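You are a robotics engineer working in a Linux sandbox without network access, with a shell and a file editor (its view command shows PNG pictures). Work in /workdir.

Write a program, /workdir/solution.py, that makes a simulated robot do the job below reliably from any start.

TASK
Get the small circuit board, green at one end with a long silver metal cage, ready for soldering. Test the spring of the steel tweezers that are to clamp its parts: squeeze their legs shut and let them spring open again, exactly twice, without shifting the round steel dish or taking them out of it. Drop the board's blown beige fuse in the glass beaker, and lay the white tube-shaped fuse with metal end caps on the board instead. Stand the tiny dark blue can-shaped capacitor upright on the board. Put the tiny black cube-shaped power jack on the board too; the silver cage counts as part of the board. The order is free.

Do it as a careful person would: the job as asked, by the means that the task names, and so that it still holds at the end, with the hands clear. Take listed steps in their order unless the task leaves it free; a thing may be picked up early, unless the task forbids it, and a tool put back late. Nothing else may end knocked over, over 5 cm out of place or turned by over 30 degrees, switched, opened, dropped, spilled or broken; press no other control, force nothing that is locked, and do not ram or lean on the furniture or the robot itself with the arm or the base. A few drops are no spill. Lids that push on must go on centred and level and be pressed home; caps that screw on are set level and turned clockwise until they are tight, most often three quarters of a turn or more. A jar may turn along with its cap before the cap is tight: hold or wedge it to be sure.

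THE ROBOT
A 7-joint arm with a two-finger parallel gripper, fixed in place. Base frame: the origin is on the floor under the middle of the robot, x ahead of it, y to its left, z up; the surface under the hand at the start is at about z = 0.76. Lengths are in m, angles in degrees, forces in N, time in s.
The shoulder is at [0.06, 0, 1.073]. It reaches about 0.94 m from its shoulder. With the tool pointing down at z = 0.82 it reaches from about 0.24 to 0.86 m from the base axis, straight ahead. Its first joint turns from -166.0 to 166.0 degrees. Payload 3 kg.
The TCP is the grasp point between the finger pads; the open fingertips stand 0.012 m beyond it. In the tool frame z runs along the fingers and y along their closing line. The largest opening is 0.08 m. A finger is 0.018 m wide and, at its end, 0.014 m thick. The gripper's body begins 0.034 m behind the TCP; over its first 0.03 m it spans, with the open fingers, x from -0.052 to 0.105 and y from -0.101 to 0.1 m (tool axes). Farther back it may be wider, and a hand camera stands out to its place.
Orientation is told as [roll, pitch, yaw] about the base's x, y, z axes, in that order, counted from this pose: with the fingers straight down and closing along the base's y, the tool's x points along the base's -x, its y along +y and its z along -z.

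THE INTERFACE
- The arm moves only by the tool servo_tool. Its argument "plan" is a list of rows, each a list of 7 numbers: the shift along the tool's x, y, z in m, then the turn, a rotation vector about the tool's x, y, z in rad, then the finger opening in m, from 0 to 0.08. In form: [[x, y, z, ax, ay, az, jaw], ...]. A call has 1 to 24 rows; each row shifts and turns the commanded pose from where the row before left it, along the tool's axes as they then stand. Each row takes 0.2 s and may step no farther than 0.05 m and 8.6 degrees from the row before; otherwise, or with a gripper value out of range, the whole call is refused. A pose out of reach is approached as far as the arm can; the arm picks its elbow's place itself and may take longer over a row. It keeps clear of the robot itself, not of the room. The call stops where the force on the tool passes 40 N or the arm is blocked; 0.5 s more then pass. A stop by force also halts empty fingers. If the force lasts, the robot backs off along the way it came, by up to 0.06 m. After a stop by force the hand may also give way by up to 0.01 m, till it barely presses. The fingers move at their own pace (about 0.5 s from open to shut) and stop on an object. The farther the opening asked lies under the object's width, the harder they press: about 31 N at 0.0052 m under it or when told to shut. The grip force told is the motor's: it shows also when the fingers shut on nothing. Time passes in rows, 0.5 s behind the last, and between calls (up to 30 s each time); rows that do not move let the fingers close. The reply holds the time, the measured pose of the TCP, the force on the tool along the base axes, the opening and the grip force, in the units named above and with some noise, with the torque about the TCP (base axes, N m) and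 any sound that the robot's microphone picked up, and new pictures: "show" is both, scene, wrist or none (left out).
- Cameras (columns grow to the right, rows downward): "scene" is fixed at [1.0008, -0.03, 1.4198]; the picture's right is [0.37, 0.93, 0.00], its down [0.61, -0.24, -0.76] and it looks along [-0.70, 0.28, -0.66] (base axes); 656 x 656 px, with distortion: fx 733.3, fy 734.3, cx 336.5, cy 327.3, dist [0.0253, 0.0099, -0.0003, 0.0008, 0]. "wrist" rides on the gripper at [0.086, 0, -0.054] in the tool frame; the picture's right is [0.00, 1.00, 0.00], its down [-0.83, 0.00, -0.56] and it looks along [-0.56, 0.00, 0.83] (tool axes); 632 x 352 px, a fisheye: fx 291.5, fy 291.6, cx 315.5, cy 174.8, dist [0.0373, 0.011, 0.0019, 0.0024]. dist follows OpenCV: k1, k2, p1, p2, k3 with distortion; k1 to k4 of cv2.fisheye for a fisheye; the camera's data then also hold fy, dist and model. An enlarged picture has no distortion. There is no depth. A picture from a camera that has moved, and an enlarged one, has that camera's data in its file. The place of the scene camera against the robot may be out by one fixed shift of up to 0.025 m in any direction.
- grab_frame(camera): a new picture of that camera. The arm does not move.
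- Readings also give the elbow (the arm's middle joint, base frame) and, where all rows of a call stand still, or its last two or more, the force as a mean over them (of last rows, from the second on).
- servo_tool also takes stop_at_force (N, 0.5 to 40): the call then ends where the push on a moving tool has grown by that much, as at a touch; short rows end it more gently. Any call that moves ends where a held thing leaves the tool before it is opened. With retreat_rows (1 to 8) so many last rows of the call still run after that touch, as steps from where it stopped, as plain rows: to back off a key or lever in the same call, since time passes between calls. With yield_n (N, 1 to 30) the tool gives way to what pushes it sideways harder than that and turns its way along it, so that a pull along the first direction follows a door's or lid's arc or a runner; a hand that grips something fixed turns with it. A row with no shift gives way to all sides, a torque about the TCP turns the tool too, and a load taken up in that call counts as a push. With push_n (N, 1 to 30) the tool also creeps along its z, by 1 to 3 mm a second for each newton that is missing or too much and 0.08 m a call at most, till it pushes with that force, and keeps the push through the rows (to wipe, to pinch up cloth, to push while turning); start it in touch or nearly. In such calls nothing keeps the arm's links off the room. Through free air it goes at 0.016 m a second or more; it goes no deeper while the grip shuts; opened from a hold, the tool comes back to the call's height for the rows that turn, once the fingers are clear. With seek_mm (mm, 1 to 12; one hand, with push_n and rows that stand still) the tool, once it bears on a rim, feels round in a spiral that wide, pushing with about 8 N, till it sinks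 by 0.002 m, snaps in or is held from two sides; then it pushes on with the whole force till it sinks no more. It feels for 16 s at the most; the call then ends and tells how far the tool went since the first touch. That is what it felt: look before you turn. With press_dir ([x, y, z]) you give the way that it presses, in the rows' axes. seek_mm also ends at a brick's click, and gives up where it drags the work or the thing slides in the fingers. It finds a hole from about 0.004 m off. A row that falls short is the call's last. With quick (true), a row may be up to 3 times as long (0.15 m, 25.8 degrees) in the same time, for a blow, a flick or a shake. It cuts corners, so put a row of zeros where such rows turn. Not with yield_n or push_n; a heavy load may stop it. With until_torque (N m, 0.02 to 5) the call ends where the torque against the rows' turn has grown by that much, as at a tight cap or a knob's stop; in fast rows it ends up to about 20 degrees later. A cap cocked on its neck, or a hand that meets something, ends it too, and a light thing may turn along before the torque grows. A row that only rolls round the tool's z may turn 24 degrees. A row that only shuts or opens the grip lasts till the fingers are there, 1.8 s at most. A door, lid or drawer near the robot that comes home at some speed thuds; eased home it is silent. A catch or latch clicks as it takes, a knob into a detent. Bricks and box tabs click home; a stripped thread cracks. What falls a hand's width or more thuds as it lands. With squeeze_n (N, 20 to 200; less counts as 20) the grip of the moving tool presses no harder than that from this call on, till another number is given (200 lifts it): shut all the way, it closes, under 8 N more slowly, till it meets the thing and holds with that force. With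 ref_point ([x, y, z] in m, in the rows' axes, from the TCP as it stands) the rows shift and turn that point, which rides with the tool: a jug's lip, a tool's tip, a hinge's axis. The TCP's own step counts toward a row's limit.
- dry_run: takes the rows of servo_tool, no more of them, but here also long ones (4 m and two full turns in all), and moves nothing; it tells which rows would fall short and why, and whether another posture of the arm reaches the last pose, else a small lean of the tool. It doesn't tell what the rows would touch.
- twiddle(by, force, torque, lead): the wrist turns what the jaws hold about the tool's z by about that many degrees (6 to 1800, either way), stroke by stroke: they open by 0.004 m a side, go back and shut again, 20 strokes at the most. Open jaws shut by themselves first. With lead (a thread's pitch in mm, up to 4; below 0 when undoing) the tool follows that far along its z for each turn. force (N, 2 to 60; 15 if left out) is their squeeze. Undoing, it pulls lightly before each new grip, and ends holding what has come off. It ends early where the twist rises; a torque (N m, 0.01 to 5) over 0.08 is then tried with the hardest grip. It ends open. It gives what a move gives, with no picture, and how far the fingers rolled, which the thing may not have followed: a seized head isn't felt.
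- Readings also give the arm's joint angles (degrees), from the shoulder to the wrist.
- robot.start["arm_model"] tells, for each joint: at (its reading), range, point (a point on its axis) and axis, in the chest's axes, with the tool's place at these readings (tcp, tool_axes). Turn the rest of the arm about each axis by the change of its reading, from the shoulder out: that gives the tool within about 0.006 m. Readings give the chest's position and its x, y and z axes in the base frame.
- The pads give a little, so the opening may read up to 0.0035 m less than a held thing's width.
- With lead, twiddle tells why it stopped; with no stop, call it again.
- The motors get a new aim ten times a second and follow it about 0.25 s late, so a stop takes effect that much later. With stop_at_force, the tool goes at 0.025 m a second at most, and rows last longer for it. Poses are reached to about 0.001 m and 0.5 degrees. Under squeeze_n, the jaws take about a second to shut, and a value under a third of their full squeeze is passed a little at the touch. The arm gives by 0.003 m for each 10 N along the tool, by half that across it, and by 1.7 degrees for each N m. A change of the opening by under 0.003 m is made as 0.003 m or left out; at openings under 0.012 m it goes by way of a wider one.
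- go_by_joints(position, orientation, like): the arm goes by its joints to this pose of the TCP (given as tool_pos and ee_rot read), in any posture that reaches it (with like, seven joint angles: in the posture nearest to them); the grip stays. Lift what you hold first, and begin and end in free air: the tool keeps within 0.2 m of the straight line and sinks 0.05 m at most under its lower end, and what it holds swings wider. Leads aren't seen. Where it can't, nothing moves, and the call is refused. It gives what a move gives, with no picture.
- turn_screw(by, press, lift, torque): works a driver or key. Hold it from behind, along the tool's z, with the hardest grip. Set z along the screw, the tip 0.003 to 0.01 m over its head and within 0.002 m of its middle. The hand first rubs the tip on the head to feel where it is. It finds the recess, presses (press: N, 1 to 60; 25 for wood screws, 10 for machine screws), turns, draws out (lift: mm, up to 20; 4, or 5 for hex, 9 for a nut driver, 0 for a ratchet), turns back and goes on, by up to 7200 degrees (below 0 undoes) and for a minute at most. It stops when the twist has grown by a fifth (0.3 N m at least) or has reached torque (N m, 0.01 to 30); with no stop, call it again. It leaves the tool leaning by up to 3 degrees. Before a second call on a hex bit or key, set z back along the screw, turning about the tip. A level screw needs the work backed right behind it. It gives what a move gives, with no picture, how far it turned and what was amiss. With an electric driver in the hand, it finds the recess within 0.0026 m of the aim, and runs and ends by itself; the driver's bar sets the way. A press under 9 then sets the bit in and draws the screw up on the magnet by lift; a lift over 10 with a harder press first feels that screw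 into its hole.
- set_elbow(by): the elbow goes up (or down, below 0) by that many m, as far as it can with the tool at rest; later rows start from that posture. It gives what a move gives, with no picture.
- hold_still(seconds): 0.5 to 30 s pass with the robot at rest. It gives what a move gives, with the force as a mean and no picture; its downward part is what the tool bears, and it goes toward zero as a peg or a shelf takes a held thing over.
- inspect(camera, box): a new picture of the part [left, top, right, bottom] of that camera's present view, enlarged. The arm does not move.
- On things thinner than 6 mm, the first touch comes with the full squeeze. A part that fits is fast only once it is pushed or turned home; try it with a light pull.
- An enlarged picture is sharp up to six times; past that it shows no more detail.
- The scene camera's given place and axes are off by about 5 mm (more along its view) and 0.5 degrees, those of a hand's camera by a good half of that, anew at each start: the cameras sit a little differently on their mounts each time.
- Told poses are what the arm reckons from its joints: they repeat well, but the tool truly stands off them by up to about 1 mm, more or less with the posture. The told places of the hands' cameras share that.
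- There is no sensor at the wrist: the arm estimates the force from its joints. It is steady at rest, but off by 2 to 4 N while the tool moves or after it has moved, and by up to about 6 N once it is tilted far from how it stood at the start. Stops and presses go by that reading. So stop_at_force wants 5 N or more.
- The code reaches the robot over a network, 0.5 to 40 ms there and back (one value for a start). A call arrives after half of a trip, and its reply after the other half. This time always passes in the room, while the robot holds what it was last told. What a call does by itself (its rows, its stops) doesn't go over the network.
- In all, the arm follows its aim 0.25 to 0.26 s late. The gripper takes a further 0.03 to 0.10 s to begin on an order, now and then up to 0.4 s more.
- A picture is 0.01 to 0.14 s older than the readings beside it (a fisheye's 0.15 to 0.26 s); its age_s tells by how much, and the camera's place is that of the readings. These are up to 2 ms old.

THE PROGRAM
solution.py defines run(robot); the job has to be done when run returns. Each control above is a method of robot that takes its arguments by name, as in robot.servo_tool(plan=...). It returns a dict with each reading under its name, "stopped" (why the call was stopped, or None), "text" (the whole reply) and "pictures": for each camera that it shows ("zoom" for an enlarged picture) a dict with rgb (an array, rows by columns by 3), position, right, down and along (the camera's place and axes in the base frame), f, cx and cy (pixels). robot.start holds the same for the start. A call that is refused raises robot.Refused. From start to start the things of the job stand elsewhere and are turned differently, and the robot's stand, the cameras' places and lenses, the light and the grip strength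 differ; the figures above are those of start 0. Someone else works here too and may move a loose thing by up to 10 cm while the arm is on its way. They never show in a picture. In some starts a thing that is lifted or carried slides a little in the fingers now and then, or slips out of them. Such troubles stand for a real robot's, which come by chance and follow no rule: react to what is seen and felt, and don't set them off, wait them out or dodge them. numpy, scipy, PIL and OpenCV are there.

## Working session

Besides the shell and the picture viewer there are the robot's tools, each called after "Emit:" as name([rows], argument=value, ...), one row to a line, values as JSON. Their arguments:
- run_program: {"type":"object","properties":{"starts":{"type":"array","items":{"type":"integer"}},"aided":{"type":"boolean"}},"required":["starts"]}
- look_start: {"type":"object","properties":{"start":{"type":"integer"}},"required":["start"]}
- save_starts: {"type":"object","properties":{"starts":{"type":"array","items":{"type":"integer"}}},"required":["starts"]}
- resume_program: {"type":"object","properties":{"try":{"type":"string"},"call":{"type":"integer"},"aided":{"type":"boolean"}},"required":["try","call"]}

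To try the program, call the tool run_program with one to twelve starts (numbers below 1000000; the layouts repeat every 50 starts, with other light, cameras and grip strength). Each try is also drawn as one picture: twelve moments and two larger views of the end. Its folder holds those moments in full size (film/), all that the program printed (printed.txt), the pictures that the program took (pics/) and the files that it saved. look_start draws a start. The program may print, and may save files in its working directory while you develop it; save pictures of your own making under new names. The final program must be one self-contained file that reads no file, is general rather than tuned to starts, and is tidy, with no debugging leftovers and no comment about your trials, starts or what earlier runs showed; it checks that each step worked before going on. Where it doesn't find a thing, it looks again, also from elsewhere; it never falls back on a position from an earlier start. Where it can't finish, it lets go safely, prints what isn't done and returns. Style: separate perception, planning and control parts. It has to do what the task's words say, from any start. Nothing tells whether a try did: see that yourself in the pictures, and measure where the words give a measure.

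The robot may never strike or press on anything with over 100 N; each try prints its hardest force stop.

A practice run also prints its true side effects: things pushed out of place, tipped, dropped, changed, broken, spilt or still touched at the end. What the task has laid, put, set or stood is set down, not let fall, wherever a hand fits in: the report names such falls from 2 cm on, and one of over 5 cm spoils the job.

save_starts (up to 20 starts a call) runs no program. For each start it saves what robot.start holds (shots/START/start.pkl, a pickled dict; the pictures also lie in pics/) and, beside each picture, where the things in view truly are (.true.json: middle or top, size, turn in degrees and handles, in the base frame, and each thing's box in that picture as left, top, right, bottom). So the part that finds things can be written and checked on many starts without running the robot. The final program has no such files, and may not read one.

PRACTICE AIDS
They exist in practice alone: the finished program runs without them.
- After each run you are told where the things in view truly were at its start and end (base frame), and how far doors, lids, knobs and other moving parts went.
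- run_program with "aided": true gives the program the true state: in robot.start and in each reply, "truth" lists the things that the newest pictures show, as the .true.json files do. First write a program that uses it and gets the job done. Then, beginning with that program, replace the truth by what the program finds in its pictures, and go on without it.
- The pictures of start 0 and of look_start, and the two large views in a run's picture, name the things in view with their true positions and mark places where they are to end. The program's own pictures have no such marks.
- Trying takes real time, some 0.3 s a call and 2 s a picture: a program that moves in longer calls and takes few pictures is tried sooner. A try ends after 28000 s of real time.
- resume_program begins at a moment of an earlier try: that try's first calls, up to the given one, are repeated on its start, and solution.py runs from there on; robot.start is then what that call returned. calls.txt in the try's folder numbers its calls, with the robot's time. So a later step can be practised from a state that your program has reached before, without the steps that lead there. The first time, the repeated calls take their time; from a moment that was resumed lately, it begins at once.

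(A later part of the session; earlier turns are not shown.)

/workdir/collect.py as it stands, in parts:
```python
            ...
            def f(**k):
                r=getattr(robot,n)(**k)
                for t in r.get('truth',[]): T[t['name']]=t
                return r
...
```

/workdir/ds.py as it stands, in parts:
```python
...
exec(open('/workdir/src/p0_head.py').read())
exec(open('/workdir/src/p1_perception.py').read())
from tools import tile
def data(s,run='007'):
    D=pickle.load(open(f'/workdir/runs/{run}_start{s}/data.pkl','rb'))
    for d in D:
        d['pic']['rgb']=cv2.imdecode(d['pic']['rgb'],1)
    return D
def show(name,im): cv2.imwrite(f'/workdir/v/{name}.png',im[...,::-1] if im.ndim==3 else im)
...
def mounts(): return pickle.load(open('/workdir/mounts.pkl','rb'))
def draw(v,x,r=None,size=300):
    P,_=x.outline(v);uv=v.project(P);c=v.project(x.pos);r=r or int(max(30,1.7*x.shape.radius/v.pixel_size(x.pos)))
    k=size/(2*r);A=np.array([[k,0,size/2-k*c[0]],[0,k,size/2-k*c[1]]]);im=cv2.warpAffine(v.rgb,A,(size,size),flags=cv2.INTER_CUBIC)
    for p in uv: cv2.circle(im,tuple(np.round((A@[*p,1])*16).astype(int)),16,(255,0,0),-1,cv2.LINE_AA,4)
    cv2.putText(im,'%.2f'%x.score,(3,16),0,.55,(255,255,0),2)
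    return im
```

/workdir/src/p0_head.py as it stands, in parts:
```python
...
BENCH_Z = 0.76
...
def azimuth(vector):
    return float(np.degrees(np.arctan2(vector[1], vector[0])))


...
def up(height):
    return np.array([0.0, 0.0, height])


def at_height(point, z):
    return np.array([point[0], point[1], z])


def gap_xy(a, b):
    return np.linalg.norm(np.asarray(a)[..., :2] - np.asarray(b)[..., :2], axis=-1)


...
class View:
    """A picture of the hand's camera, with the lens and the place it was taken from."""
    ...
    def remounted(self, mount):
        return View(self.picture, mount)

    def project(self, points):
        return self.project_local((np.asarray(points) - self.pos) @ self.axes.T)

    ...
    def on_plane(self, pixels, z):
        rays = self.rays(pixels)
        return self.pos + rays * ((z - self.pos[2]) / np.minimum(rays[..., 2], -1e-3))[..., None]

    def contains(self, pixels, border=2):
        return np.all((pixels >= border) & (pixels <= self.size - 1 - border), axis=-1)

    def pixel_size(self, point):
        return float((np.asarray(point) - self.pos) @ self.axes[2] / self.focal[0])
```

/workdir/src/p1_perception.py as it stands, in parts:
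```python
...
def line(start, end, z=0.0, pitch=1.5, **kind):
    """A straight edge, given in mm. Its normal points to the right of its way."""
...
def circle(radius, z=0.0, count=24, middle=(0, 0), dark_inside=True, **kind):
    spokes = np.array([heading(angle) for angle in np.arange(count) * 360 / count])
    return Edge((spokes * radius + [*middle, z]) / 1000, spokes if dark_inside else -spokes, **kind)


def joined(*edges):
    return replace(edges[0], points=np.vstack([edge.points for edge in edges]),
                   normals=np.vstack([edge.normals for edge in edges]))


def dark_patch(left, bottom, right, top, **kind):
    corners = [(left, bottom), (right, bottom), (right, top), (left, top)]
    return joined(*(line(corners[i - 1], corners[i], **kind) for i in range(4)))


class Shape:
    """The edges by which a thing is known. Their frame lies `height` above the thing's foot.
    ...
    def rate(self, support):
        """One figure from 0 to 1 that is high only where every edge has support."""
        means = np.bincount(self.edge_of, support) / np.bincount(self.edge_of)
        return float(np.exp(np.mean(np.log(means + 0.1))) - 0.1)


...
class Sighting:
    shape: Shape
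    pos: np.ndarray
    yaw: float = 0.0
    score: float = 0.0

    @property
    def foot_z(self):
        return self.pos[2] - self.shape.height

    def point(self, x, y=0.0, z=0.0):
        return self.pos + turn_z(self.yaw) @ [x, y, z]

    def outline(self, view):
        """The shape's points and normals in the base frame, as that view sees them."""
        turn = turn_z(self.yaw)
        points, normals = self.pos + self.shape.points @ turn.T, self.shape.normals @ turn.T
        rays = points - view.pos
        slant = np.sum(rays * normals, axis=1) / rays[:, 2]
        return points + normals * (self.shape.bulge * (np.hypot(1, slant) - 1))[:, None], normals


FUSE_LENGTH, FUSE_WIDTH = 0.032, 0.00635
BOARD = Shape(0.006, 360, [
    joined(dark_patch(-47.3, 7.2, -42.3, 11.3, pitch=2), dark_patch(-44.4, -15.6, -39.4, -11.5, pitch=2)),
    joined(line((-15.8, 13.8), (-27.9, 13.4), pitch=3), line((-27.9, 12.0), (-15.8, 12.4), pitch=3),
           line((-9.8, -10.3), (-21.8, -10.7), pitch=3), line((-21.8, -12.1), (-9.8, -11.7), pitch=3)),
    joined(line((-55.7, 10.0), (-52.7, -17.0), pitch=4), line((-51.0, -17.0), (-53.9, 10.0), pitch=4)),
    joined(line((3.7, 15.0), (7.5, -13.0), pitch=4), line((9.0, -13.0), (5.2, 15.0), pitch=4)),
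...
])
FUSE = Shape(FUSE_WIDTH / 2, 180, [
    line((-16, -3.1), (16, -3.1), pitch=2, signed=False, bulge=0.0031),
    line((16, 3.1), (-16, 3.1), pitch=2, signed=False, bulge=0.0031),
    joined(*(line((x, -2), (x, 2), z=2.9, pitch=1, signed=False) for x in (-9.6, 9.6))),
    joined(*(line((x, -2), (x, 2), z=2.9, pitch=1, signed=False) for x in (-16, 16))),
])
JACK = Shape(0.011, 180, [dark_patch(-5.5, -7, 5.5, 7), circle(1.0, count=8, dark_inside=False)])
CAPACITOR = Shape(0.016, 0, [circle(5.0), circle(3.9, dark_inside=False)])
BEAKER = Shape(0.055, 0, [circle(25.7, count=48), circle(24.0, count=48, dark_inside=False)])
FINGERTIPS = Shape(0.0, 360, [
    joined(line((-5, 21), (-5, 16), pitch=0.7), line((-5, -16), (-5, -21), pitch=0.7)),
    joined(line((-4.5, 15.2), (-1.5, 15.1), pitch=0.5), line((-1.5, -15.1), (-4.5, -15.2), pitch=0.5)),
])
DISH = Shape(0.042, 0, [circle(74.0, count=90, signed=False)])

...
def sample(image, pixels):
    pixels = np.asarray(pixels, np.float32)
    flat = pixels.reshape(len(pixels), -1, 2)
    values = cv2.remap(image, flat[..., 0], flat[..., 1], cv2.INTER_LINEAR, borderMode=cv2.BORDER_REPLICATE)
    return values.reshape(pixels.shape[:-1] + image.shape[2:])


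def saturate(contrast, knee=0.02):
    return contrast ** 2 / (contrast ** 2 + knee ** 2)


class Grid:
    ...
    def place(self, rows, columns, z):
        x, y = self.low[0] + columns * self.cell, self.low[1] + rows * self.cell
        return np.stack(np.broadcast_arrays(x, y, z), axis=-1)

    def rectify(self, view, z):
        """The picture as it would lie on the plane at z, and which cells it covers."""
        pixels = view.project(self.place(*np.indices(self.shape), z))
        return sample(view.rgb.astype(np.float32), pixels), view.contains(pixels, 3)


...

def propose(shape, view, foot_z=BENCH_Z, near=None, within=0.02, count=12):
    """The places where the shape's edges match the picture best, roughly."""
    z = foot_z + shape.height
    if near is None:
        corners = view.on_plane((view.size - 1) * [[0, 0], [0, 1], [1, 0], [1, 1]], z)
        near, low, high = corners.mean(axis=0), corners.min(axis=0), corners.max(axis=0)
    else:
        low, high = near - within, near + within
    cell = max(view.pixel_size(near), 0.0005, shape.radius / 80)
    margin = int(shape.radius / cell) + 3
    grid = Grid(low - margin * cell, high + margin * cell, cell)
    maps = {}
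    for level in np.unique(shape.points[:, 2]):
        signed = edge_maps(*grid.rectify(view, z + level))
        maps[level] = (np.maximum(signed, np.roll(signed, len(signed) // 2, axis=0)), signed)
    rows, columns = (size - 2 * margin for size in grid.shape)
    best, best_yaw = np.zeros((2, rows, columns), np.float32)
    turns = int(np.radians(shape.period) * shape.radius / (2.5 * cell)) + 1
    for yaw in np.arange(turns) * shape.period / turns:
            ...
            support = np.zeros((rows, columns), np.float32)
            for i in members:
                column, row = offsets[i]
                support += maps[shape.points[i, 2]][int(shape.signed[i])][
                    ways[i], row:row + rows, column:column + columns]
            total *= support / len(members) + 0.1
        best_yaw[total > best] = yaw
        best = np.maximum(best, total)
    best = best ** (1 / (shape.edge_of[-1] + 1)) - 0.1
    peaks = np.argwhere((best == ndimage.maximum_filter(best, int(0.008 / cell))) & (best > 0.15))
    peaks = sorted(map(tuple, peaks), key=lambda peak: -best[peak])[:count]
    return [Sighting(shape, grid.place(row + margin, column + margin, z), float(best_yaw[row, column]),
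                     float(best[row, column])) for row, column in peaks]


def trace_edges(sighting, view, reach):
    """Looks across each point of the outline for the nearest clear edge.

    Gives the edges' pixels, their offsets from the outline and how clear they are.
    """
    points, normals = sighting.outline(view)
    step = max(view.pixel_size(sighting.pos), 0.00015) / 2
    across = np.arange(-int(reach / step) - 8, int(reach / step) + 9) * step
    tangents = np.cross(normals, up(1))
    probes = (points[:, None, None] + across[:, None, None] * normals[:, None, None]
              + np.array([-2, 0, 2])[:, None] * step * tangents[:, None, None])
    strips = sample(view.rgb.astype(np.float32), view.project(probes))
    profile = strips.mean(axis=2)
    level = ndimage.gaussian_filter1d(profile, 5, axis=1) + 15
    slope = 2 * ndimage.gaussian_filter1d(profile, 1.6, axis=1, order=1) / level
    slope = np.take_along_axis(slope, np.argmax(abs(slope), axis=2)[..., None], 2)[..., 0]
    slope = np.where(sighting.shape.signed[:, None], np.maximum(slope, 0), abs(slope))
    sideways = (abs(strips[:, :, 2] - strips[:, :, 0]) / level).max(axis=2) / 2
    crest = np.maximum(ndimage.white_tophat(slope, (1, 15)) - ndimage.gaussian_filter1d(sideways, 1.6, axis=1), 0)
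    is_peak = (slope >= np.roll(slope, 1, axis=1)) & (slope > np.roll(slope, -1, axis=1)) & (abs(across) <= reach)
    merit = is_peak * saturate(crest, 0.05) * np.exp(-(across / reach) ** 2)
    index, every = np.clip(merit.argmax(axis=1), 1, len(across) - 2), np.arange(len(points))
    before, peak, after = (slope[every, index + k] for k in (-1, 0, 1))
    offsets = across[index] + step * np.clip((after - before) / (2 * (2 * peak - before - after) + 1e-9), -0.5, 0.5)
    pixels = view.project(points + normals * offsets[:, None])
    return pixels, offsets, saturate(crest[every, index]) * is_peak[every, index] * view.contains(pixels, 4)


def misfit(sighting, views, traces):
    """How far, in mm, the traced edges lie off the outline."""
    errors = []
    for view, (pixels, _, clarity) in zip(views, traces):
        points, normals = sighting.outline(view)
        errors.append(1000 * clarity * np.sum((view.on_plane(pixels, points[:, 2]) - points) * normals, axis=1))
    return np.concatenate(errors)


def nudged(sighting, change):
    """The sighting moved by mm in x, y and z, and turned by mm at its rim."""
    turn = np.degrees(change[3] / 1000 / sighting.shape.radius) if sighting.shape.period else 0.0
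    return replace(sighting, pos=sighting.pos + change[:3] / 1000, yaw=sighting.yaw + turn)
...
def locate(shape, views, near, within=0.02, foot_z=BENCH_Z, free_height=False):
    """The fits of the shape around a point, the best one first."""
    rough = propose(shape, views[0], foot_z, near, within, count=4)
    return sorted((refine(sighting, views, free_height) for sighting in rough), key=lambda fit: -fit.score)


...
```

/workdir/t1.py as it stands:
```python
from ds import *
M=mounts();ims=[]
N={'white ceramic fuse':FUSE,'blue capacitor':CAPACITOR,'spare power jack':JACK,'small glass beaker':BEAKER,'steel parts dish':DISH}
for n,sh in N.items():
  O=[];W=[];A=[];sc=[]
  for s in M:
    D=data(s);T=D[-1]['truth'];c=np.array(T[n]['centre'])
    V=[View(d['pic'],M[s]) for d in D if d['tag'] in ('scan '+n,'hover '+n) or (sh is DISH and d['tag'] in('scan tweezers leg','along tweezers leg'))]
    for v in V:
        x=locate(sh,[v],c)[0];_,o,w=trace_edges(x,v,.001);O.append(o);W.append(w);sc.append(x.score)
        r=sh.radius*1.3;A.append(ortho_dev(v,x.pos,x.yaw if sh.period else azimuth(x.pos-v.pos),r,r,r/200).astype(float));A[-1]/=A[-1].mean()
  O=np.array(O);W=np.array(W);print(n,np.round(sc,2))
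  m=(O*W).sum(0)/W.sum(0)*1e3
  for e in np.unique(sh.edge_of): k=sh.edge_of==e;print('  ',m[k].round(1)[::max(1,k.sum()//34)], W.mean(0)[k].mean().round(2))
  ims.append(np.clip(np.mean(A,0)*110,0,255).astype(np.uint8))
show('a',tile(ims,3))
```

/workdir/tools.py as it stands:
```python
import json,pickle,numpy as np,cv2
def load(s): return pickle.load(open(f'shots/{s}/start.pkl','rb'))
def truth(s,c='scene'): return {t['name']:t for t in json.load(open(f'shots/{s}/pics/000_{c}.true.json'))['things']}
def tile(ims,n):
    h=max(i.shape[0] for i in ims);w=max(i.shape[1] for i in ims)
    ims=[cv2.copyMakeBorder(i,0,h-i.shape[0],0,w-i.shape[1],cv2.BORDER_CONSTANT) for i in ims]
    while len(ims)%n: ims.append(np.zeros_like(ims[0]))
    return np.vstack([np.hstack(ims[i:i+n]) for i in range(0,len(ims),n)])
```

View /workdir/v/a.png

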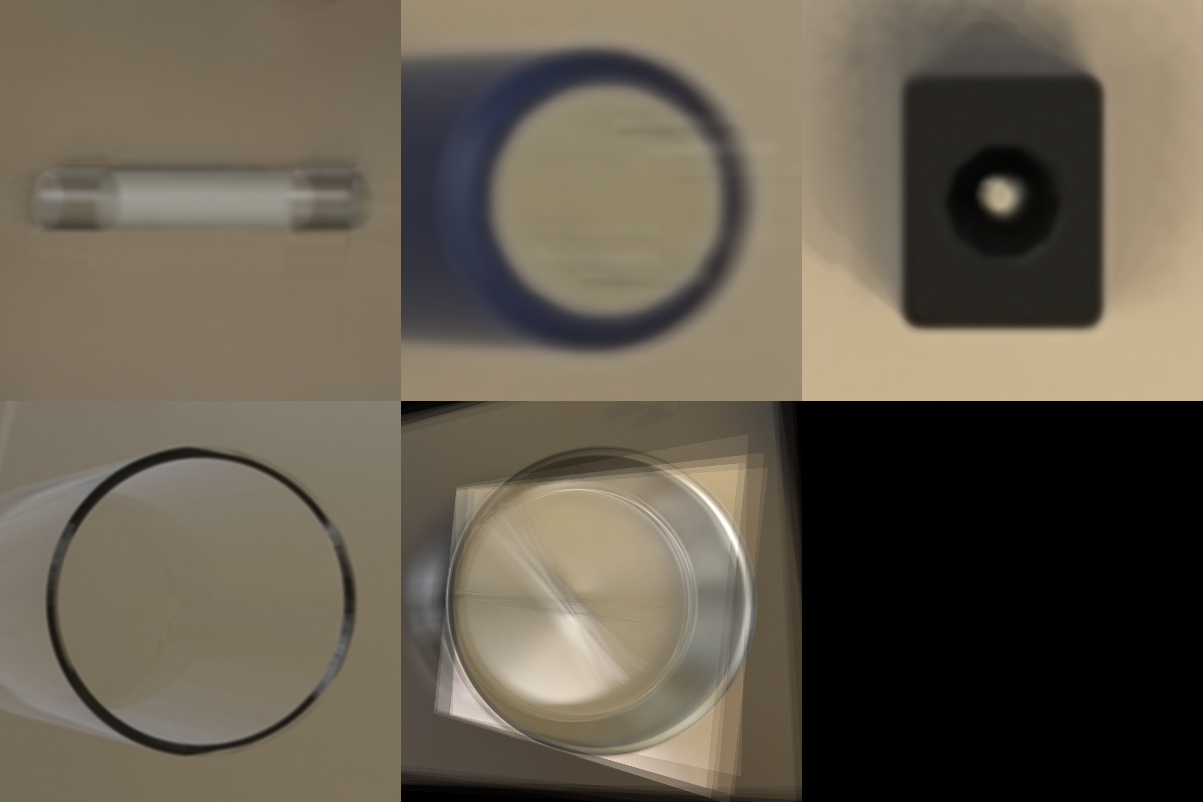

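```bash
cd /workdir && python - <<'E'
s=open('/workdir/src/p1_perception.py').read()
a=s.index('def trace_edges(')
s=s[:a]+'''def trace_edges(sighting, view, reach):
    """Looks across each point of the outline for the nearest clear edge.

    Gives the outline's normals, the edges' offsets along them and how clear the edges are.
    """
    points, normals = sighting.outline(view)
    step = max(view.pixel_size(sighting.pos), 0.00025) / 2
    across = np.arange(-int(reach / step) - 8, int(reach / step) + 9) * step
    tangents = np.cross(normals, up(1))
    probes = (points[:, None, None] + across[:, None, None] * normals[:, None, None]
              + np.array([-2, 0, 2])[:, None] * step * tangents[:, None, None])
    strips = sample(view.rgb.astype(np.float32), view.project(probes))
    profile = strips.mean(axis=2)
    level = ndimage.gaussian_filter1d(profile, 5, axis=1) + 15
    slope = 2 * ndimage.gaussian_filter1d(profile, 1.6, axis=1, order=1) / level
    slope = np.take_along_axis(slope, np.argmax(abs(slope), axis=2)[..., None], 2)[..., 0]
    slope = np.where(sighting.shape.signed[:, None], np.maximum(slope, 0), abs(slope))
    sideways = abs(ndimage.gaussian_filter1d(strips[:, :, 2] - strips[:, :, 0], 1.6, axis=1) / level).max(axis=2)
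    crest = np.maximum(ndimage.white_tophat(slope, (1, 15)) - sideways / 2, 0)
    is_peak = (slope >= np.roll(slope, 1, axis=1)) & (slope > np.roll(slope, -1, axis=1)) & (abs(across) <= reach)
    merit = is_peak * saturate(crest, 0.05) * np.exp(-(across / reach) ** 2)
    index, every = np.clip(merit.argmax(axis=1), 1, len(across) - 2), np.arange(len(points))
    before, peak, after = (slope[every, index + k] for k in (-1, 0, 1))
    between = np.clip((after - before) / (2 * (2 * peak - before - after) + 1e-9), -0.5, 0.5)
    clarity = saturate(crest[every, index]) * is_peak[every, index] * view.contains(view.project(points), 4)
    return normals, across[index] + step * between, clarity


def refine(sighting, view):
    """Fits the outline to the edges in the view, and rates the fit."""
    radius = sighting.shape.radius
    for reach in (0.002, 0.0012, 0.0008):
        normals, offsets, clarity = trace_edges(sighting, view, reach)
        levers = np.cross(sighting.shape.points, sighting.shape.normals)[:, 2] / radius
        effect, change = np.column_stack([normals[:, :2], levers]), np.zeros(3)
        for _ in range(5):
            weighted = effect.T * clarity / (1 + ((offsets - effect @ change) / (reach / 3)) ** 2)
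            change = np.linalg.solve(weighted @ effect + 0.1 * np.eye(3), weighted @ offsets)
        sighting = replace(sighting, pos=sighting.pos + at_height(change, 0.0),
                           yaw=sighting.yaw + np.degrees(change[2] / radius))
    slack = 0.0003 + 0.5 * view.pixel_size(sighting.pos) + 0.004 * radius
    _, offsets, clarity = trace_edges(sighting, view, 2 * slack)
    return replace(sighting, score=sighting.shape.rate(clarity * np.exp(-(offsets / slack) ** 4)))


def locate(shape, view, near=None, within=0.02, foot_z=BENCH_Z):
    """The fits of the shape in a view, or in its part around a point; the best one first."""
    fits = [refine(rough, view) for rough in propose(shape, view, foot_z, near, within)]
    return sorted(fits, key=lambda fit: -fit.score)


def calibrate(board, views, fingertips, finger_view):
    """How the camera truly sits on the hand, from views of the board and of the fingertips."""
    units = np.array([0.001] * 3 + [0.002] * 3)
    seen = [(fit, view) for view in views for fit in locate(BOARD, view, board.pos)[:1] if fit.score > 0.4]
    tips = locate(FINGERTIPS, finger_view, fingertips.pos, 0.012, fingertips.foot_z)[:1]
    mount = np.zeros(6)
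    for _ in range(3):
        marks = [(view, view.project(fit.outline(view)[0][::8])) for fit, view in seen]

        def errors(x):
            placed = replace(board, pos=board.pos + x[6:9] / 1000, yaw=board.yaw + x[9])
            misses = [view.remounted(x[:6] * units).on_plane(pixels, placed.pos[2]) - placed.outline(view)[0][::8]
                      for view, pixels in marks]
            misses += [8 * (finger_view.remounted(x[:6] * units).on_plane(finger_view.project(fit.pos), fit.pos[2])
                            - fingertips.pos) for fit in tips if fit.score > 0.3]
            return np.r_[1000 * np.vstack(misses).ravel(), 0.1 * x[:6], x[8]]

        mount = least_squares(errors, np.r_[mount / units, np.zeros(4)]).x[:6] * units
        seen = [(refine(carried_over(fit, view, view.remounted(mount)), view.remounted(mount)), view.remounted(mount))
                for fit, view in seen]
    return mount


def carried_over(sighting, view, corrected_view):
    return replace(sighting, pos=corrected_view.on_plane(view.project(sighting.pos), sighting.pos[2]))
'''
a=s.index('FUSE = Shape(');b=s.index('FINGERTIPS = ')
s=s[:a]+'''FUSE = Shape(FUSE_WIDTH / 2, 180, [
    joined(*(line((x, -r), (end, -r), pitch=2, signed=False, bulge=0.003)
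             for x, end, r in ((-16, -10, 3.1), (-10, 10, 2.7), (10, 16, 3.1)))),
    joined(*(line((x, r), (end, r), pitch=2, signed=False, bulge=0.003)
             for x, end, r in ((16, 10, 3.1), (10, -10, 2.7), (-10, -16, 3.1)))),
    joined(*(line((x, -2), (x, 2), z=2.9, pitch=1, signed=False) for x in (-10, 10))),
    joined(*(line((x, -2), (x, 2), z=2.9, pitch=1, signed=False) for x in (-16, 16))),
])
JACK = Shape(0.011, 180, [dark_patch(-5.4, -6.9, 5.4, 6.9), circle(1.0, z=-0.6, count=8, dark_inside=False)])
CAPACITOR = Shape(0.016, 0, [circle(4.9, z=-0.6), circle(3.8, dark_inside=False)])
BEAKER = Shape(0.055, 0, [circle(25.5, count=48), circle(24.1, count=48, dark_inside=False)])
'''+s[b:]
s=s.replace('circle(74.0, count=90, signed=False)])','circle(74.0, count=90, signed=False)])')
open('/workdir/src/p1_perception.py','w').write(s)
E
cat > cal1.py <<'E'
from ds import *
import pickle,time
out={}
for s in (2,3,4,5,10,15):
    D=data(s);C=[View(d['pic']) for d in D if d['tag']=='calib'];T=D[-1]['truth'];b=T['card slot board']
    t=time.time();f=D[-1]
    b0=locate(BOARD,C[0],np.array(b['centre']))[0]
    tips=Sighting(FINGERTIPS,f['pos']+.012*f['axes'][:,2],azimuth(f['axes'][:,1])-90)
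    m=calibrate(b0,C,tips,View(f['pic']))
    print(s,round(b0.score,2),(m[:3]*1e3).round(2),np.degrees(m[3:]).round(2),round(time.time()-t,1),'tips',((refine(tips,View(f['pic'],m)).pos-tips.pos)*1e3).round(2))
    for d in D:
        if d['tag'] in('calib','hover beige ceramic fuse'):
            x=locate(BOARD,View(d['pic'],m),b0.pos)[0];print('  ',((x.pos-b['centre'])*1e3).round(1)[:2],round(x.score,2),end='')
    print()
    out[s]=m
pickle.dump(out,open('mounts.pkl','wb'))
E
python cal1.py; sed -i 's/x=locate(sh,\[v\],c)/x=locate(sh,v,c)/' t1.py; python t1.py
```

```text
2 0.99 [-0.14 -0.99 -1.28] [-0.1  -0.06  0.31] 1.3 tips [-0.02  0.05  0.  ]
   [-0.   0.1] 0.99   [0.1 0.2] 0.97   [0.1 0.1] 0.99   [0.1 0.2] 0.99   [-0.   0.1] 0.99   [-0.  0.] 0.99
3 0.55 [-0.29 -5.2   2.71] [-0.07  0.53 -0.18] 1.3 tips [-0.61 -1.12  0.  ]
   [-1.7  0.5] 0.98   [-1.9  0.5] 0.99   [-1.4 -0.1] 0.99   [-1.3  0.1] 0.99   [-1.5  0.4] 0.99   [-1.4 -0.4] 0.97
4 0.97 [ 0.7  -1.5   0.36] [-0.25  0.18  0.03] 1.4 tips [0.05 0.   0.  ]
   [0.4 2.1] 0.98   [0.2 1.3] 0.93   [-0.2  1.7] 0.98   [0.3 1.2] 0.99   [-0.1  2. ] 0.99   [0.1 1.6] 0.97
5 0.98 [ 4.77  1.5  -2.64] [-0.25  0.19  0.04] 1.8 tips [-0.71 -0.32  0.  ]
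   [-1.2  0.6] 0.99   [-1.   0.3] 0.97   [-1.   0.3] 0.98   [-1.1  0.5] 0.99   [-1.2  0.5] 0.98   [-0.8  0.4] 0.96
10 0.98 [-2.77  2.81 -0.21] [-0.37  0.05  0.13] 1.9 tips [-0.49  0.19  0.  ]
   [-0.2  0.5] 0.99   [-0.3  1.1] 0.99   [-0.2  0.1] 0.99   [-0.3  0.1] 0.99   [0.  0.3] 0.99   [-0.7 -0.1] 0.72
15 0.97 [-0.69  3.48 -2.02] [-0.06  0.34  0.04] 1.8 tips [-0.64 -0.25  0.  ]
   [-0.7  0.9] 0.99   [-0.4  0.6] 0.98   [-0.9  0.5] 0.99   [-0.5  0.9] 0.99   [-1.   0.6] 0.99   [-0.6  0.2] 0.97
white ceramic fuse [0.61 0.61 0.55 0.47 0.83 0.85 0.78 0.83 0.78 0.54 0.65 0.42 0.63 0.65
 0.61 0.65 0.69 0.6  0.84 0.68 0.77 0.66 0.82 0.77 0.75 0.73 0.67]
   [ 0.   0.1  0.1 -0.1 -0.3 -0.2 -0.3 -0.3 -0.3 -0.2 -0.3 -0.3 -0.1  0.1
  0.   0. ] 0.86
   [-0.1 -0.1 -0.1  0.  -0.1 -0.  -0.  -0.1 -0.1 -0.1 -0.  -0.  -0.1 -0.
  0.  -0.1] 0.82
   [-0.1 -0.  -0.  -0.1  0.1  0.   0.  -0.1] 0.74
   [ 0.  -0.1 -0.  -0.1  0.   0.1  0.2  0.2] 0.64
blue capacitor [0.83 0.8  0.91 0.82 0.77 0.9  0.77 0.94 0.9  0.75 0.9  0.81 0.92 0.9
 0.74 0.9  0.78 0.94 0.9  0.77 0.78 0.78 0.83 0.83 0.91 0.86 0.94 0.92
 0.73]
   [ 0.   0.   0.   0.   0.   0.   0.   0.1  0.1 -0.  -0.   0.1 -0.3 -0.6
 -0.3 -0.1 -0.   0.1  0.1  0.1  0.   0.   0.   0. ] 0.85
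   [ 0.   0.   0.   0.  -0.   0.  -0.   0.  -0.   0.   0.   0.   0.   0.1
  0.   0.   0.   0.  -0.   0.   0.   0.   0.   0. ] 0.97
spare power jack [0.94 0.85 0.93 0.96 0.88 0.98 0.93 0.98 0.99 0.86 0.98 0.94 0.96 0.96
 0.84 0.98 0.95 0.97 0.97 0.87 0.99 0.96 0.99 0.98 0.85 0.98 0.94 0.99
 0.99 0.9 ]
   [-0.  -0.  -0.  -0.  -0.   0.   0.   0.  -0.  -0.   0.   0.   0.   0.
  0.  -0.  -0.   0.   0.  -0.  -0.  -0.  -0.  -0.  -0.1 -0.1 -0.  -0.
 -0.1 -0.1 -0.1 -0.2] 0.95
   [-0.  -0.1 -0.2 -0.1 -0.1  0.1  0.1  0. ] 1.0
small glass beaker [0.93 0.82 0.86 0.81 0.86 0.81 0.87 0.83 0.89 0.8  0.91 0.82]
   [ 0.1  0.2  0.4  0.4  0.4  0.3  0.2  0.2  0.1 -0.  -0.1 -0.2 -0.3 -0.2
 -0.1 -0.  -0.   0.1  0.1  0.2  0.2  0.2  0.2  0.2  0.2  0.1  0.1  0.2
  0.2  0.2  0.2  0.2  0.2  0.2  0.2  0.2  0.3  0.2  0.1 -0.  -0.   0.
 -0.1 -0.2 -0.2 -0.1  0.   0.1] 0.95
   [-0.2 -0.2 -0.2 -0.3 -0.2 -0.2 -0.2 -0.2 -0.2 -0.2 -0.2 -0.1 -0.1 -0.1
 -0.1 -0.1 -0.   0.   0.   0.1  0.1  0.1  0.1  0.1  0.1  0.   0.1 -0.
 -0.1 -0.   0.   0.   0.   0.   0.   0.1  0.1  0.   0.   0.  -0.  -0.
 -0.  -0.1 -0.1 -0.1 -0.1 -0.1] 0.92
steel parts dish [0.72 0.83 0.33 0.95 0.95 0.27 0.73 0.85 0.25 0.82 0.88 0.29 0.91 0.9
 0.43 0.93 0.94 0.45]
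   [ 0.  -0.  -0.   0.1  0.1  0.2  0.2  0.2  0.1 -0.1 -0.1 -0.1  0.1 -0.
  0.  -0.  -0.   0.1 -0.  -0.1 -0.1 -0.1 -0.1 -0.  -0.1 -0.  -0.   0.1
  0.1  0.   0.   0.1 -0.   0.   0.1  0.2  0.1  0.  -0.1 -0.  -0.1 -0.1
 -0.  -0.  -0.1] 0.77
```

```bash
cd /workdir && python - <<'E'
s=open('/workdir/src/p1_perception.py').read()
a=s.index('def calibrate(')
s=s[:a]+'''def best_fit(shape, view, near, within=0.02, foot_z=BENCH_Z):
    """The best fit around a point; one with no score if there is none."""
    return next(iter(locate(shape, view, near, within, foot_z)), Sighting(shape, np.asarray(near)))


def calibrate(board, views, fingertips, finger_view):
    """How the camera truly sits on the hand, from views of the board and of the fingertips."""
    units = np.array([0.001] * 3 + [0.002] * 3)
    mount = np.zeros(6)
    for _ in range(3):
        marks = []
        for view in (view.remounted(mount) for view in views):
            fit = best_fit(BOARD, view, board.pos)
            if fit.score > 0.4:
                marks.append((view, view.project(fit.outline(view)[0][::8])))
        finger_view = finger_view.remounted(mount)
        tips = best_fit(FINGERTIPS, finger_view, fingertips.pos, 0.012, fingertips.foot_z)

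        def errors(x):
            trial, placed = x[:6] * units, replace(board, pos=board.pos + x[6:9] / 1000, yaw=board.yaw + x[9])
            misses = [view.remounted(trial).on_plane(pixels, placed.pos[2]) - placed.outline(view)[0][::8]
                      for view, pixels in marks]
            tips_at = finger_view.remounted(trial).on_plane(finger_view.project(tips.pos), tips.pos[2])
            misses.append(8 * (tips.score > 0.3) * (tips_at - fingertips.pos))
            return np.r_[1000 * np.vstack(misses).ravel(), 0.1 * x[:6], x[8]]

        mount = least_squares(errors, np.r_[mount / units, np.zeros(4)]).x[:6] * units
    return mount
'''
open('/workdir/src/p1_perception.py','w').write(s)
E
python cal1.py
cat > t2.py <<'E'
from ds import *
import time,sys
M=mounts();ims=[]
N={'card slot board':BOARD,'white ceramic fuse':FUSE,'blue capacitor':CAPACITOR,'spare power jack':JACK,'small glass beaker':BEAKER,'steel parts dish':DISH}
for n,sh in N.items():
  for s in M:
    D=data(s);T=D[-1]['truth'];c=np.array(T[n]['centre']);t=time.time()
    F=[]
    for d in D:
        if d['tag']=='survey':
            v=View(d['pic'],M[s]);F+=[(x,v) for x in locate(sh,v)]
    F.sort(key=lambda f:-f[0].score)
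    good=[round(x.score,2) for x,v in F if gap_xy(x.pos,c)<.006]
    bad=[(x,v) for x,v in F if gap_xy(x.pos,c)>(.06 if sh in(BOARD,DISH) else .02) and gap_xy(x.pos,T['card slot board']['centre'])>.03]
    print(n,s,good,'bad',[round(x.score,2) for x,v in bad[:4]],round(time.time()-t,1),flush=True)
    ims+=[draw(v,x,size=150) for x,v in bad[:2]]+[np.zeros((150,150,3),np.uint8)]*(2-len(bad[:2]))
show('a',tile(ims,12))
E
python t2.py
```

```text
2 0.99 [-0.13 -0.96 -1.32] [-0.1  -0.06  0.31] 5.2 tips [-0.02  0.    0.  ]
   [-0.   0.1] 0.99   [0.1 0.2] 0.97   [0.1 0.1] 0.99   [0.1 0.2] 0.99   [-0.   0.1] 0.99   [0. 0.] 0.99
3 0.55 [ 1.31 -5.35  2.94] [-0.08  0.25 -0.35] 4.9 tips [ 0.01 -0.02  0.  ]
   [-1.5  0.2] 0.99   [-1.9  0.7] 0.99   [-1.6  0. ] 0.99   [-1.1  0.2] 0.99   [-1.3  0.2] 0.99   [-2.1  0.1] 0.98
4 0.97 [ 0.69 -1.51  0.37] [-0.25  0.18  0.03] 4.5 tips [0.03 0.01 0.  ]
   [0.4 2.1] 0.98   [0.2 1.3] 0.93   [-0.2  1.7] 0.98   [0.3 1.2] 0.99   [-0.1  2. ] 0.99   [0.1 1.6] 0.97
5 0.98 [ 5.8   1.64 -2.8 ] [-0.23  0.01 -0.06] 4.6 tips [0.   0.01 0.  ]
   [-1.1  0.4] 0.99   [-0.9  0.3] 0.96   [-1.1  0.5] 0.98   [-1.1  0.6] 0.98   [-1.2  0.4] 0.97   [-1.1  0.9] 0.94
10 0.98 [-1.94  2.92 -0.37] [-0.37 -0.1   0.04] 4.7 tips [ 0.01 -0.01  0.  ]
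   [-0.2  0.4] 0.99   [-0.2  1. ] 0.99   [-0.2  0.2] 0.99   [-0.3  0.2] 0.99   [-0.   0.2] 0.99   [-0.5  0.3] 0.77
15 0.97 [ 0.11  3.63 -2.2 ] [-0.05  0.2  -0.05] 4.4 tips [-0.03 -0.01  0.  ]
   [-0.7  0.7] 0.99   [-0.3  0.6] 0.98   [-1.   0.6] 0.99   [-0.5  1. ] 0.99   [-1.   0.5] 0.99   [-0.8  0.6] 0.97
card slot board 2 [0.83, 0.83, 0.39] bad [0.39, 0.29, 0.29, 0.28] 44.6
card slot board 3 [0.99, 0.99, 0.32] bad [0.42, 0.37, 0.35, 0.33] 40.9
card slot board 4 [0.86, 0.82, 0.42] bad [0.26, 0.24, 0.24, 0.24] 38.5
card slot board 5 [0.88, 0.87] bad [0.31, 0.26, 0.26, 0.26] 40.9
card slot board 10 [0.97, 0.96] bad [0.27, 0.27, 0.26, 0.26] 38.0
card slot board 15 [0.99, 0.97, 0.94] bad [0.31, 0.31, 0.28, 0.28] 37.4
white ceramic fuse 2 [] bad [0.49, 0.48, 0.46, 0.46] 8.2
white ceramic fuse 3 [0.73] bad [0.67, 0.59, 0.56, 0.55] 7.6
white ceramic fuse 4 [] bad [0.5, 0.49, 0.46, 0.45] 7.6
white ceramic fuse 5 [0.63, 0.57] bad [0.51, 0.46, 0.44, 0.43] 7.5
white ceramic fuse 10 [0.8, 0.56, 0.45] bad [0.52, 0.49, 0.46, 0.45] 7.9
white ceramic fuse 15 [0.88, 0.53] bad [0.53, 0.51, 0.48, 0.47] 7.4
blue capacitor 2 [0.52, 0.41] bad [0.38, 0.34, 0.33, 0.3] 3.6
blue capacitor 3 [0.95, 0.58] bad [0.46, 0.41, 0.41, 0.4] 3.7
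blue capacitor 4 [0.69, 0.31] bad [0.37, 0.36, 0.35, 0.35] 3.6
blue capacitor 5 [0.87] bad [0.42, 0.38, 0.34, 0.33] 4.4
blue capacitor 10 [0.59] bad [0.4, 0.39, 0.37, 0.36] 4.4
blue capacitor 15 [0.88, 0.56, 0.47] bad [0.42, 0.42, 0.41, 0.4] 3.9
spare power jack 2 [0.78, 0.75] bad [0.52, 0.51, 0.49, 0.47] 5.9
spare power jack 3 [0.99] bad [0.58, 0.55, 0.54, 0.54] 6.0
spare power jack 4 [0.8] bad [0.56, 0.53, 0.4, 0.4] 6.0
spare power jack 5 [0.78] bad [0.5, 0.44, 0.43, 0.43] 6.0
spare power jack 10 [0.97, 0.96, 0.75] bad [0.52, 0.52, 0.51, 0.49] 6.1
spare power jack 15 [0.99, 0.97, 0.84] bad [0.6, 0.6, 0.6, 0.59] 5.9
small glass beaker 2 [0.95, 0.93] bad [0.29, 0.24, 0.24, 0.22] 3.4
small glass beaker 3 [0.95, 0.35] bad [0.41, 0.31, 0.29, 0.26] 3.2
small glass beaker 4 [0.71, 0.43] bad [0.28, 0.26, 0.19, 0.18] 3.4
small glass beaker 5 [0.8] bad [0.29, 0.23, 0.2, 0.2] 3.0
small glass beaker 10 [0.99, 0.91] bad [0.42, 0.24, 0.23, 0.23] 3.2
small glass beaker 15 [0.88, 0.47] bad [0.45, 0.28, 0.27, 0.22] 2.8
steel parts dish 2 [0.59, 0.53, 0.48, 0.3] bad [0.26, 0.26, 0.25, 0.23] 2.3
steel parts dish 3 [0.71, 0.66, 0.62, 0.18] bad [0.29, 0.28, 0.25, 0.25] 2.2
steel parts dish 4 [0.6, 0.43, 0.28] bad [0.24, 0.2, 0.2, 0.19] 2.1
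steel parts dish 5 [0.74, 0.52, 0.42] bad [0.21, 0.2, 0.2, 0.19] 1.8
steel parts dish 10 [0.77, 0.66, 0.5] bad [0.26, 0.23, 0.22, 0.2] 2.0
steel parts dish 15 [0.7, 0.19] bad [0.23, 0.21, 0.2, 0.2] 2.0
```

View /workdir/v/a.png

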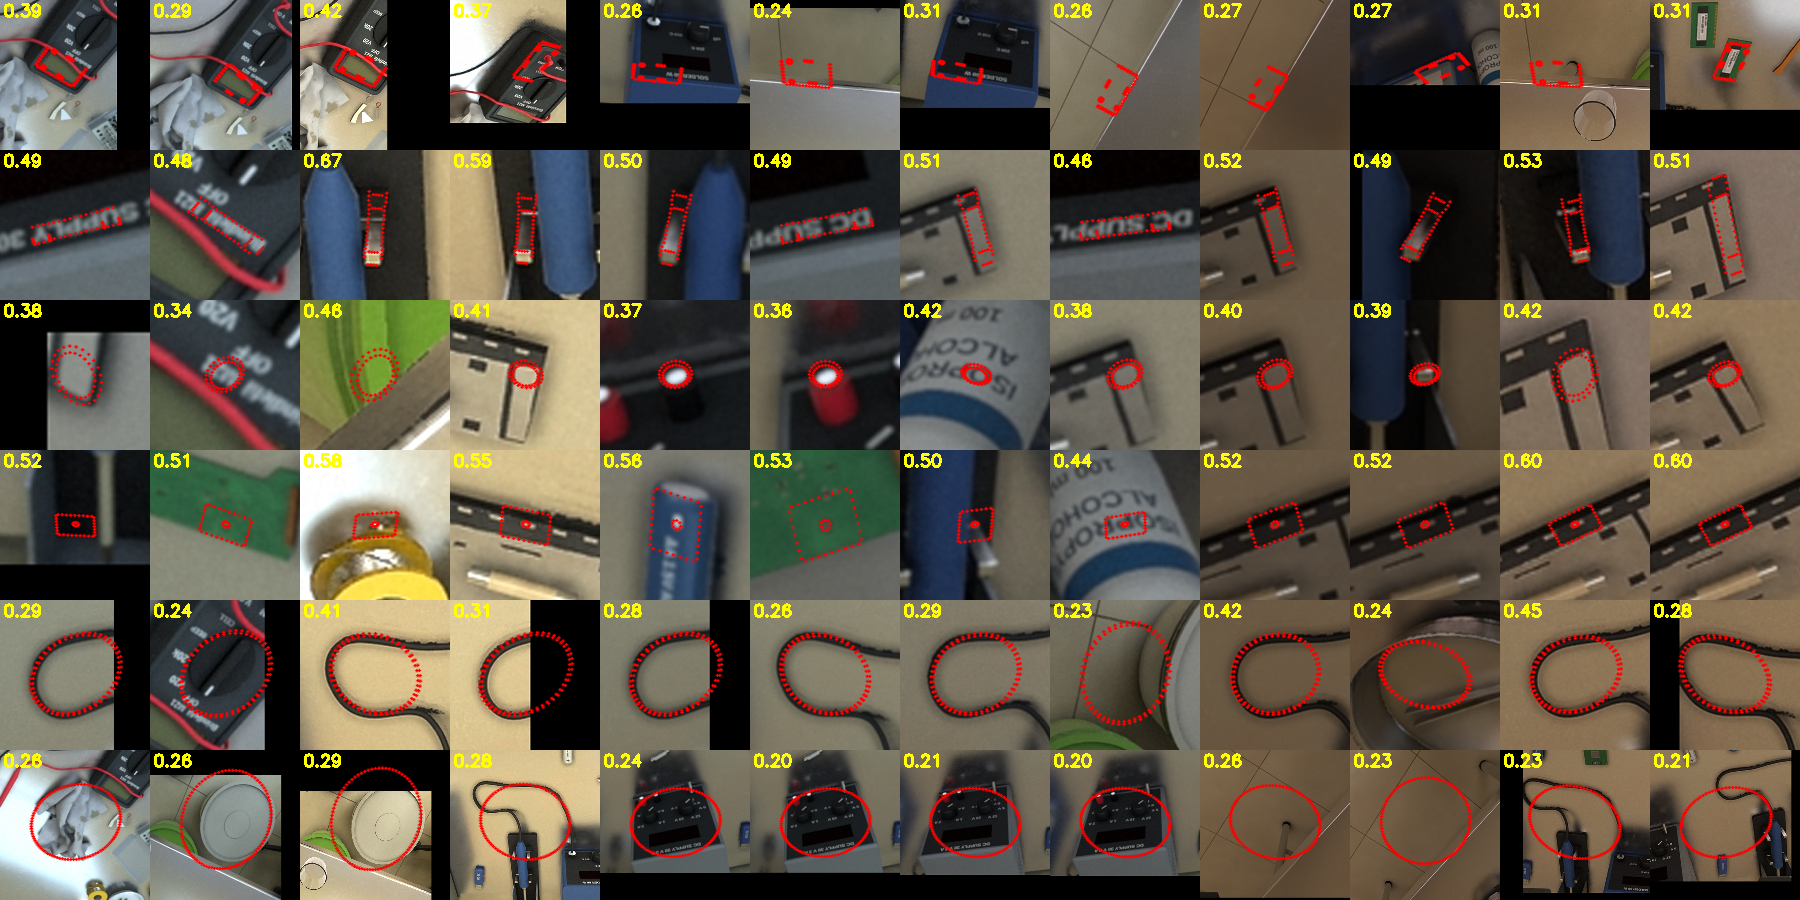

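```bash
cd /workdir && python - <<'E'
s=open('/workdir/src/p1_perception.py').read()
s=s.replace("def saturate(contrast, knee=0.02):","def saturate(contrast, knee=0.012):")
s=s.replace('''        pixels = view.project(self.place(*np.indices(self.shape), z))
        return sample(view.rgb.astype(np.float32), pixels), view.contains(pixels, 3)
''','''        places = self.place(*np.indices(self.shape), z)
        blur = max(0.4 * self.cell / abs(view.pixel_size(places.mean(axis=(0, 1)))), 0.3)
        pixels = view.project(places)
        return sample(cv2.GaussianBlur(view.rgb.astype(np.float32), (0, 0), blur), pixels), view.contains(pixels, 3)
''')
s=s.replace("shape.radius / 80)","shape.radius / 55)")
s=s.replace('''    score: float = 0.0

    @property
    def foot_z''','''    score: float = 0.0
    calm: float = 1.0

    @property
    def foot_z''')
s=s.replace('''def propose(shape, view, foot_z=BENCH_Z, near=None, within=0.02, count=12):
    """The places where the shape's edges match the picture best, roughly."""''','''def calm_around(edges, inner, outer):
    """For each cell, how free of edges the ring between these two radii is, from 0 to 1."""
    distance = np.hypot(*np.mgrid[-int(outer):int(outer) + 1, -int(outer):int(outer) + 1])
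    ring = ((distance >= inner) & (distance <= outer)).astype(np.float32)
    return np.exp(-2 * cv2.filter2D(np.square(edges.max(axis=0)), -1, ring / ring.sum()))


def propose(shape, view, foot_z, near, within):
    """The places where the shape's edges match the picture best, roughly."""
    count = 20 if within > 0.03 else 4''')
s=s.replace('''    margin = int(shape.radius / cell) + 3
''','''    margin = int((shape.radius + 0.01) / cell) + 1
''')
s=s.replace('''    best = best ** (1 / (shape.edge_of[-1] + 1)) - 0.1
    peaks = np.argwhere((best == ndimage.maximum_filter(best, int(0.008 / cell))) & (best > 0.15))
    peaks = sorted(map(tuple, peaks), key=lambda peak: -best[peak])[:count]
    return [Sighting(shape, grid.place(row + margin, column + margin, z), float(best_yaw[row, column]),
                     float(best[row, column])) for row, column in peaks]
''','''    best = best ** (1 / (shape.edge_of[-1] + 1)) - 0.1
    calm = calm_around(maps[0.0][1], (shape.radius + 0.003) / cell, margin)[margin:-margin, margin:-margin]
    merit = best * calm if within > 0.03 else best
    peaks = np.argwhere((merit == ndimage.maximum_filter(merit, int(0.008 / cell))) & (best > 0.15))
    peaks = sorted(map(tuple, peaks), key=lambda peak: -merit[peak])[:count]
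    return [Sighting(shape, grid.place(*np.add(peak, margin), z), float(best_yaw[peak]), calm=float(calm[peak]))
            for peak in peaks]
''')
s=s.replace('''    if near is None:
        corners = view.on_plane((view.size - 1) * [[0, 0], [0, 1], [1, 0], [1, 1]], z)
        near, low, high = corners.mean(axis=0), corners.min(axis=0), corners.max(axis=0)
    else:
        low, high = near - within, near + within
''','''    low, high = near - within, near + within
''')
s=s.replace('def locate(shape, view, near=None, within=0.02, foot_z=BENCH_Z):','def locate(shape, view, near, within=0.02, foot_z=BENCH_Z):')
s=s.replace('''The fits of the shape in a view, or in its part around a point; the best one first.''','''The fits of the shape around a point, the best one first.''')
s=s.replace('''def best_fit(''','''def locate_anywhere(shape, view):
    corners = view.on_plane((view.size - 1) * [[0, 0], [0, 1], [1, 0], [1, 1]], BENCH_Z + shape.height)
    low, high = corners.min(axis=0), corners.max(axis=0)
    return locate(shape, view, (low + high) / 2, min(np.max(high - low) / 2, 0.3))


def best_fit(''')
open('/workdir/src/p1_perception.py','w').write(s)
s=open('/workdir/t2.py').read()
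s=s.replace("locate(sh,v)]","locate_anywhere(sh,v)]").replace("-f[0].score)","-f[0].score*f[0].calm)").replace("round(x.score,2)","'%.2f/%.2f'%(x.score*x.calm,x.score)").replace("bad[:4]","bad[:3]").replace("n,s,good,","n[:14],s,*good[:2],").replace("'bad',[","'| bad',*[")
open('/workdir/t2.py','w').write(s)
E
python t2.py
```

```text
card slot boar 2 0.64/0.86 0.60/0.86 | bad 0.28/0.31 0.21/0.27 0.20/0.25 18.9
card slot boar 3 0.70/0.99 0.69/0.99 | bad 0.24/0.30 0.23/0.28 0.22/0.28 17.9
card slot boar 4 0.64/0.88 0.60/0.85 | bad 0.21/0.23 0.21/0.25 0.21/0.26 17.9
card slot boar 5 0.63/0.89 0.63/0.89 | bad 0.25/0.30 0.22/0.29 0.22/0.29 16.9
card slot boar 10 0.71/0.98 0.71/0.97 | bad 0.27/0.32 0.23/0.25 0.22/0.29 18.0
card slot boar 15 0.69/1.00 0.69/0.98 | bad 0.24/0.30 0.23/0.32 0.22/0.26 17.1
white ceramic  2 0.31/0.33 0.30/0.35 | bad 0.33/0.50 0.31/0.51 0.31/0.47 8.9
white ceramic  3 0.63/0.78 0.42/0.59 | bad 0.35/0.71 0.35/0.47 0.31/0.58 8.5
white ceramic  4 0.33/0.40 0.21/0.27 | bad 0.31/0.48 0.31/0.47 0.31/0.45 8.1
white ceramic  5 0.61/0.66 0.57/0.67 | bad 0.31/0.43 0.30/0.49 0.29/0.47 7.4
white ceramic  10 0.76/0.83 0.50/0.60 | bad 0.39/0.48 0.36/0.50 0.34/0.49 7.6
white ceramic  15 0.55/0.89 | bad 0.32/0.53 0.31/0.43 0.29/0.36 8.0
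blue capacitor 2 0.38/0.54 0.31/0.43 | bad 0.22/0.31 0.22/0.29 0.21/0.32 5.5
blue capacitor 3 0.79/0.96 0.39/0.58 | bad 0.26/0.36 0.24/0.40 0.23/0.27 5.3
blue capacitor 4 0.55/0.71 0.25/0.34 | bad 0.27/0.37 0.23/0.36 0.21/0.32 5.1
blue capacitor 5 0.64/0.89 0.28/0.39 | bad 0.21/0.29 0.21/0.29 0.20/0.32 5.0
blue capacitor 10 0.46/0.60 | bad 0.23/0.31 0.23/0.34 0.23/0.37 4.8
blue capacitor 15 0.68/0.91 0.42/0.58 | bad 0.25/0.37 0.25/0.35 0.23/0.43 4.8
spare power ja 2 0.63/0.79 0.55/0.78 | bad 0.34/0.55 0.27/0.46 0.25/0.38 6.8
spare power ja 3 0.88/1.00 | bad 0.47/0.49 0.28/0.42 0.27/0.53 6.7
spare power ja 4 0.62/0.83 0.20/0.28 | bad 0.32/0.43 0.31/0.55 0.31/0.56 6.5
spare power ja 5 0.67/0.81 | bad 0.34/0.38 0.31/0.52 0.30/0.53 6.4
spare power ja 10 0.83/0.96 0.82/0.98 | bad 0.28/0.43 0.28/0.47 0.28/0.51 6.7
spare power ja 15 0.84/0.98 0.80/0.99 | bad 0.38/0.40 0.33/0.62 0.33/0.59 6.5
small glass be 2 0.76/0.94 0.72/0.95 | bad 0.24/0.29 0.18/0.19 0.17/0.26 4.6
small glass be 3 0.76/0.95 0.30/0.35 | bad 0.31/0.47 0.29/0.32 0.19/0.22 4.2
small glass be 4 0.63/0.73 0.43/0.44 | bad 0.27/0.32 0.20/0.30 0.16/0.17 4.5
small glass be 5 0.63/0.81 | bad 0.20/0.30 0.18/0.18 0.15/0.19 4.3
small glass be 10 0.95/0.99 0.77/0.92 | bad 0.29/0.41 0.17/0.28 0.17/0.17 4.6
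small glass be 15 0.69/0.89 0.39/0.47 | bad 0.28/0.47 0.18/0.18 0.18/0.30 4.2
steel parts di 2 0.32/0.54 0.30/0.38 | bad 0.15/0.24 0.13/0.21 0.13/0.20 2.4
steel parts di 3 0.42/0.74 0.42/0.72 | bad 0.15/0.21 0.14/0.23 0.13/0.22 2.2
steel parts di 4 0.32/0.45 0.32/0.53 | bad 0.13/0.18 0.11/0.12 0.11/0.15 2.2
steel parts di 5 0.40/0.62 0.34/0.55 | bad 0.13/0.20 0.12/0.18 0.12/0.16 2.5
steel parts di 10 0.55/0.81 0.40/0.68 | bad 0.14/0.20 0.13/0.21 0.13/0.20 2.5
steel parts di 15 0.43/0.76 0.16/0.22 | bad 0.16/0.19 0.12/0.17 0.12/0.19 2.4
```

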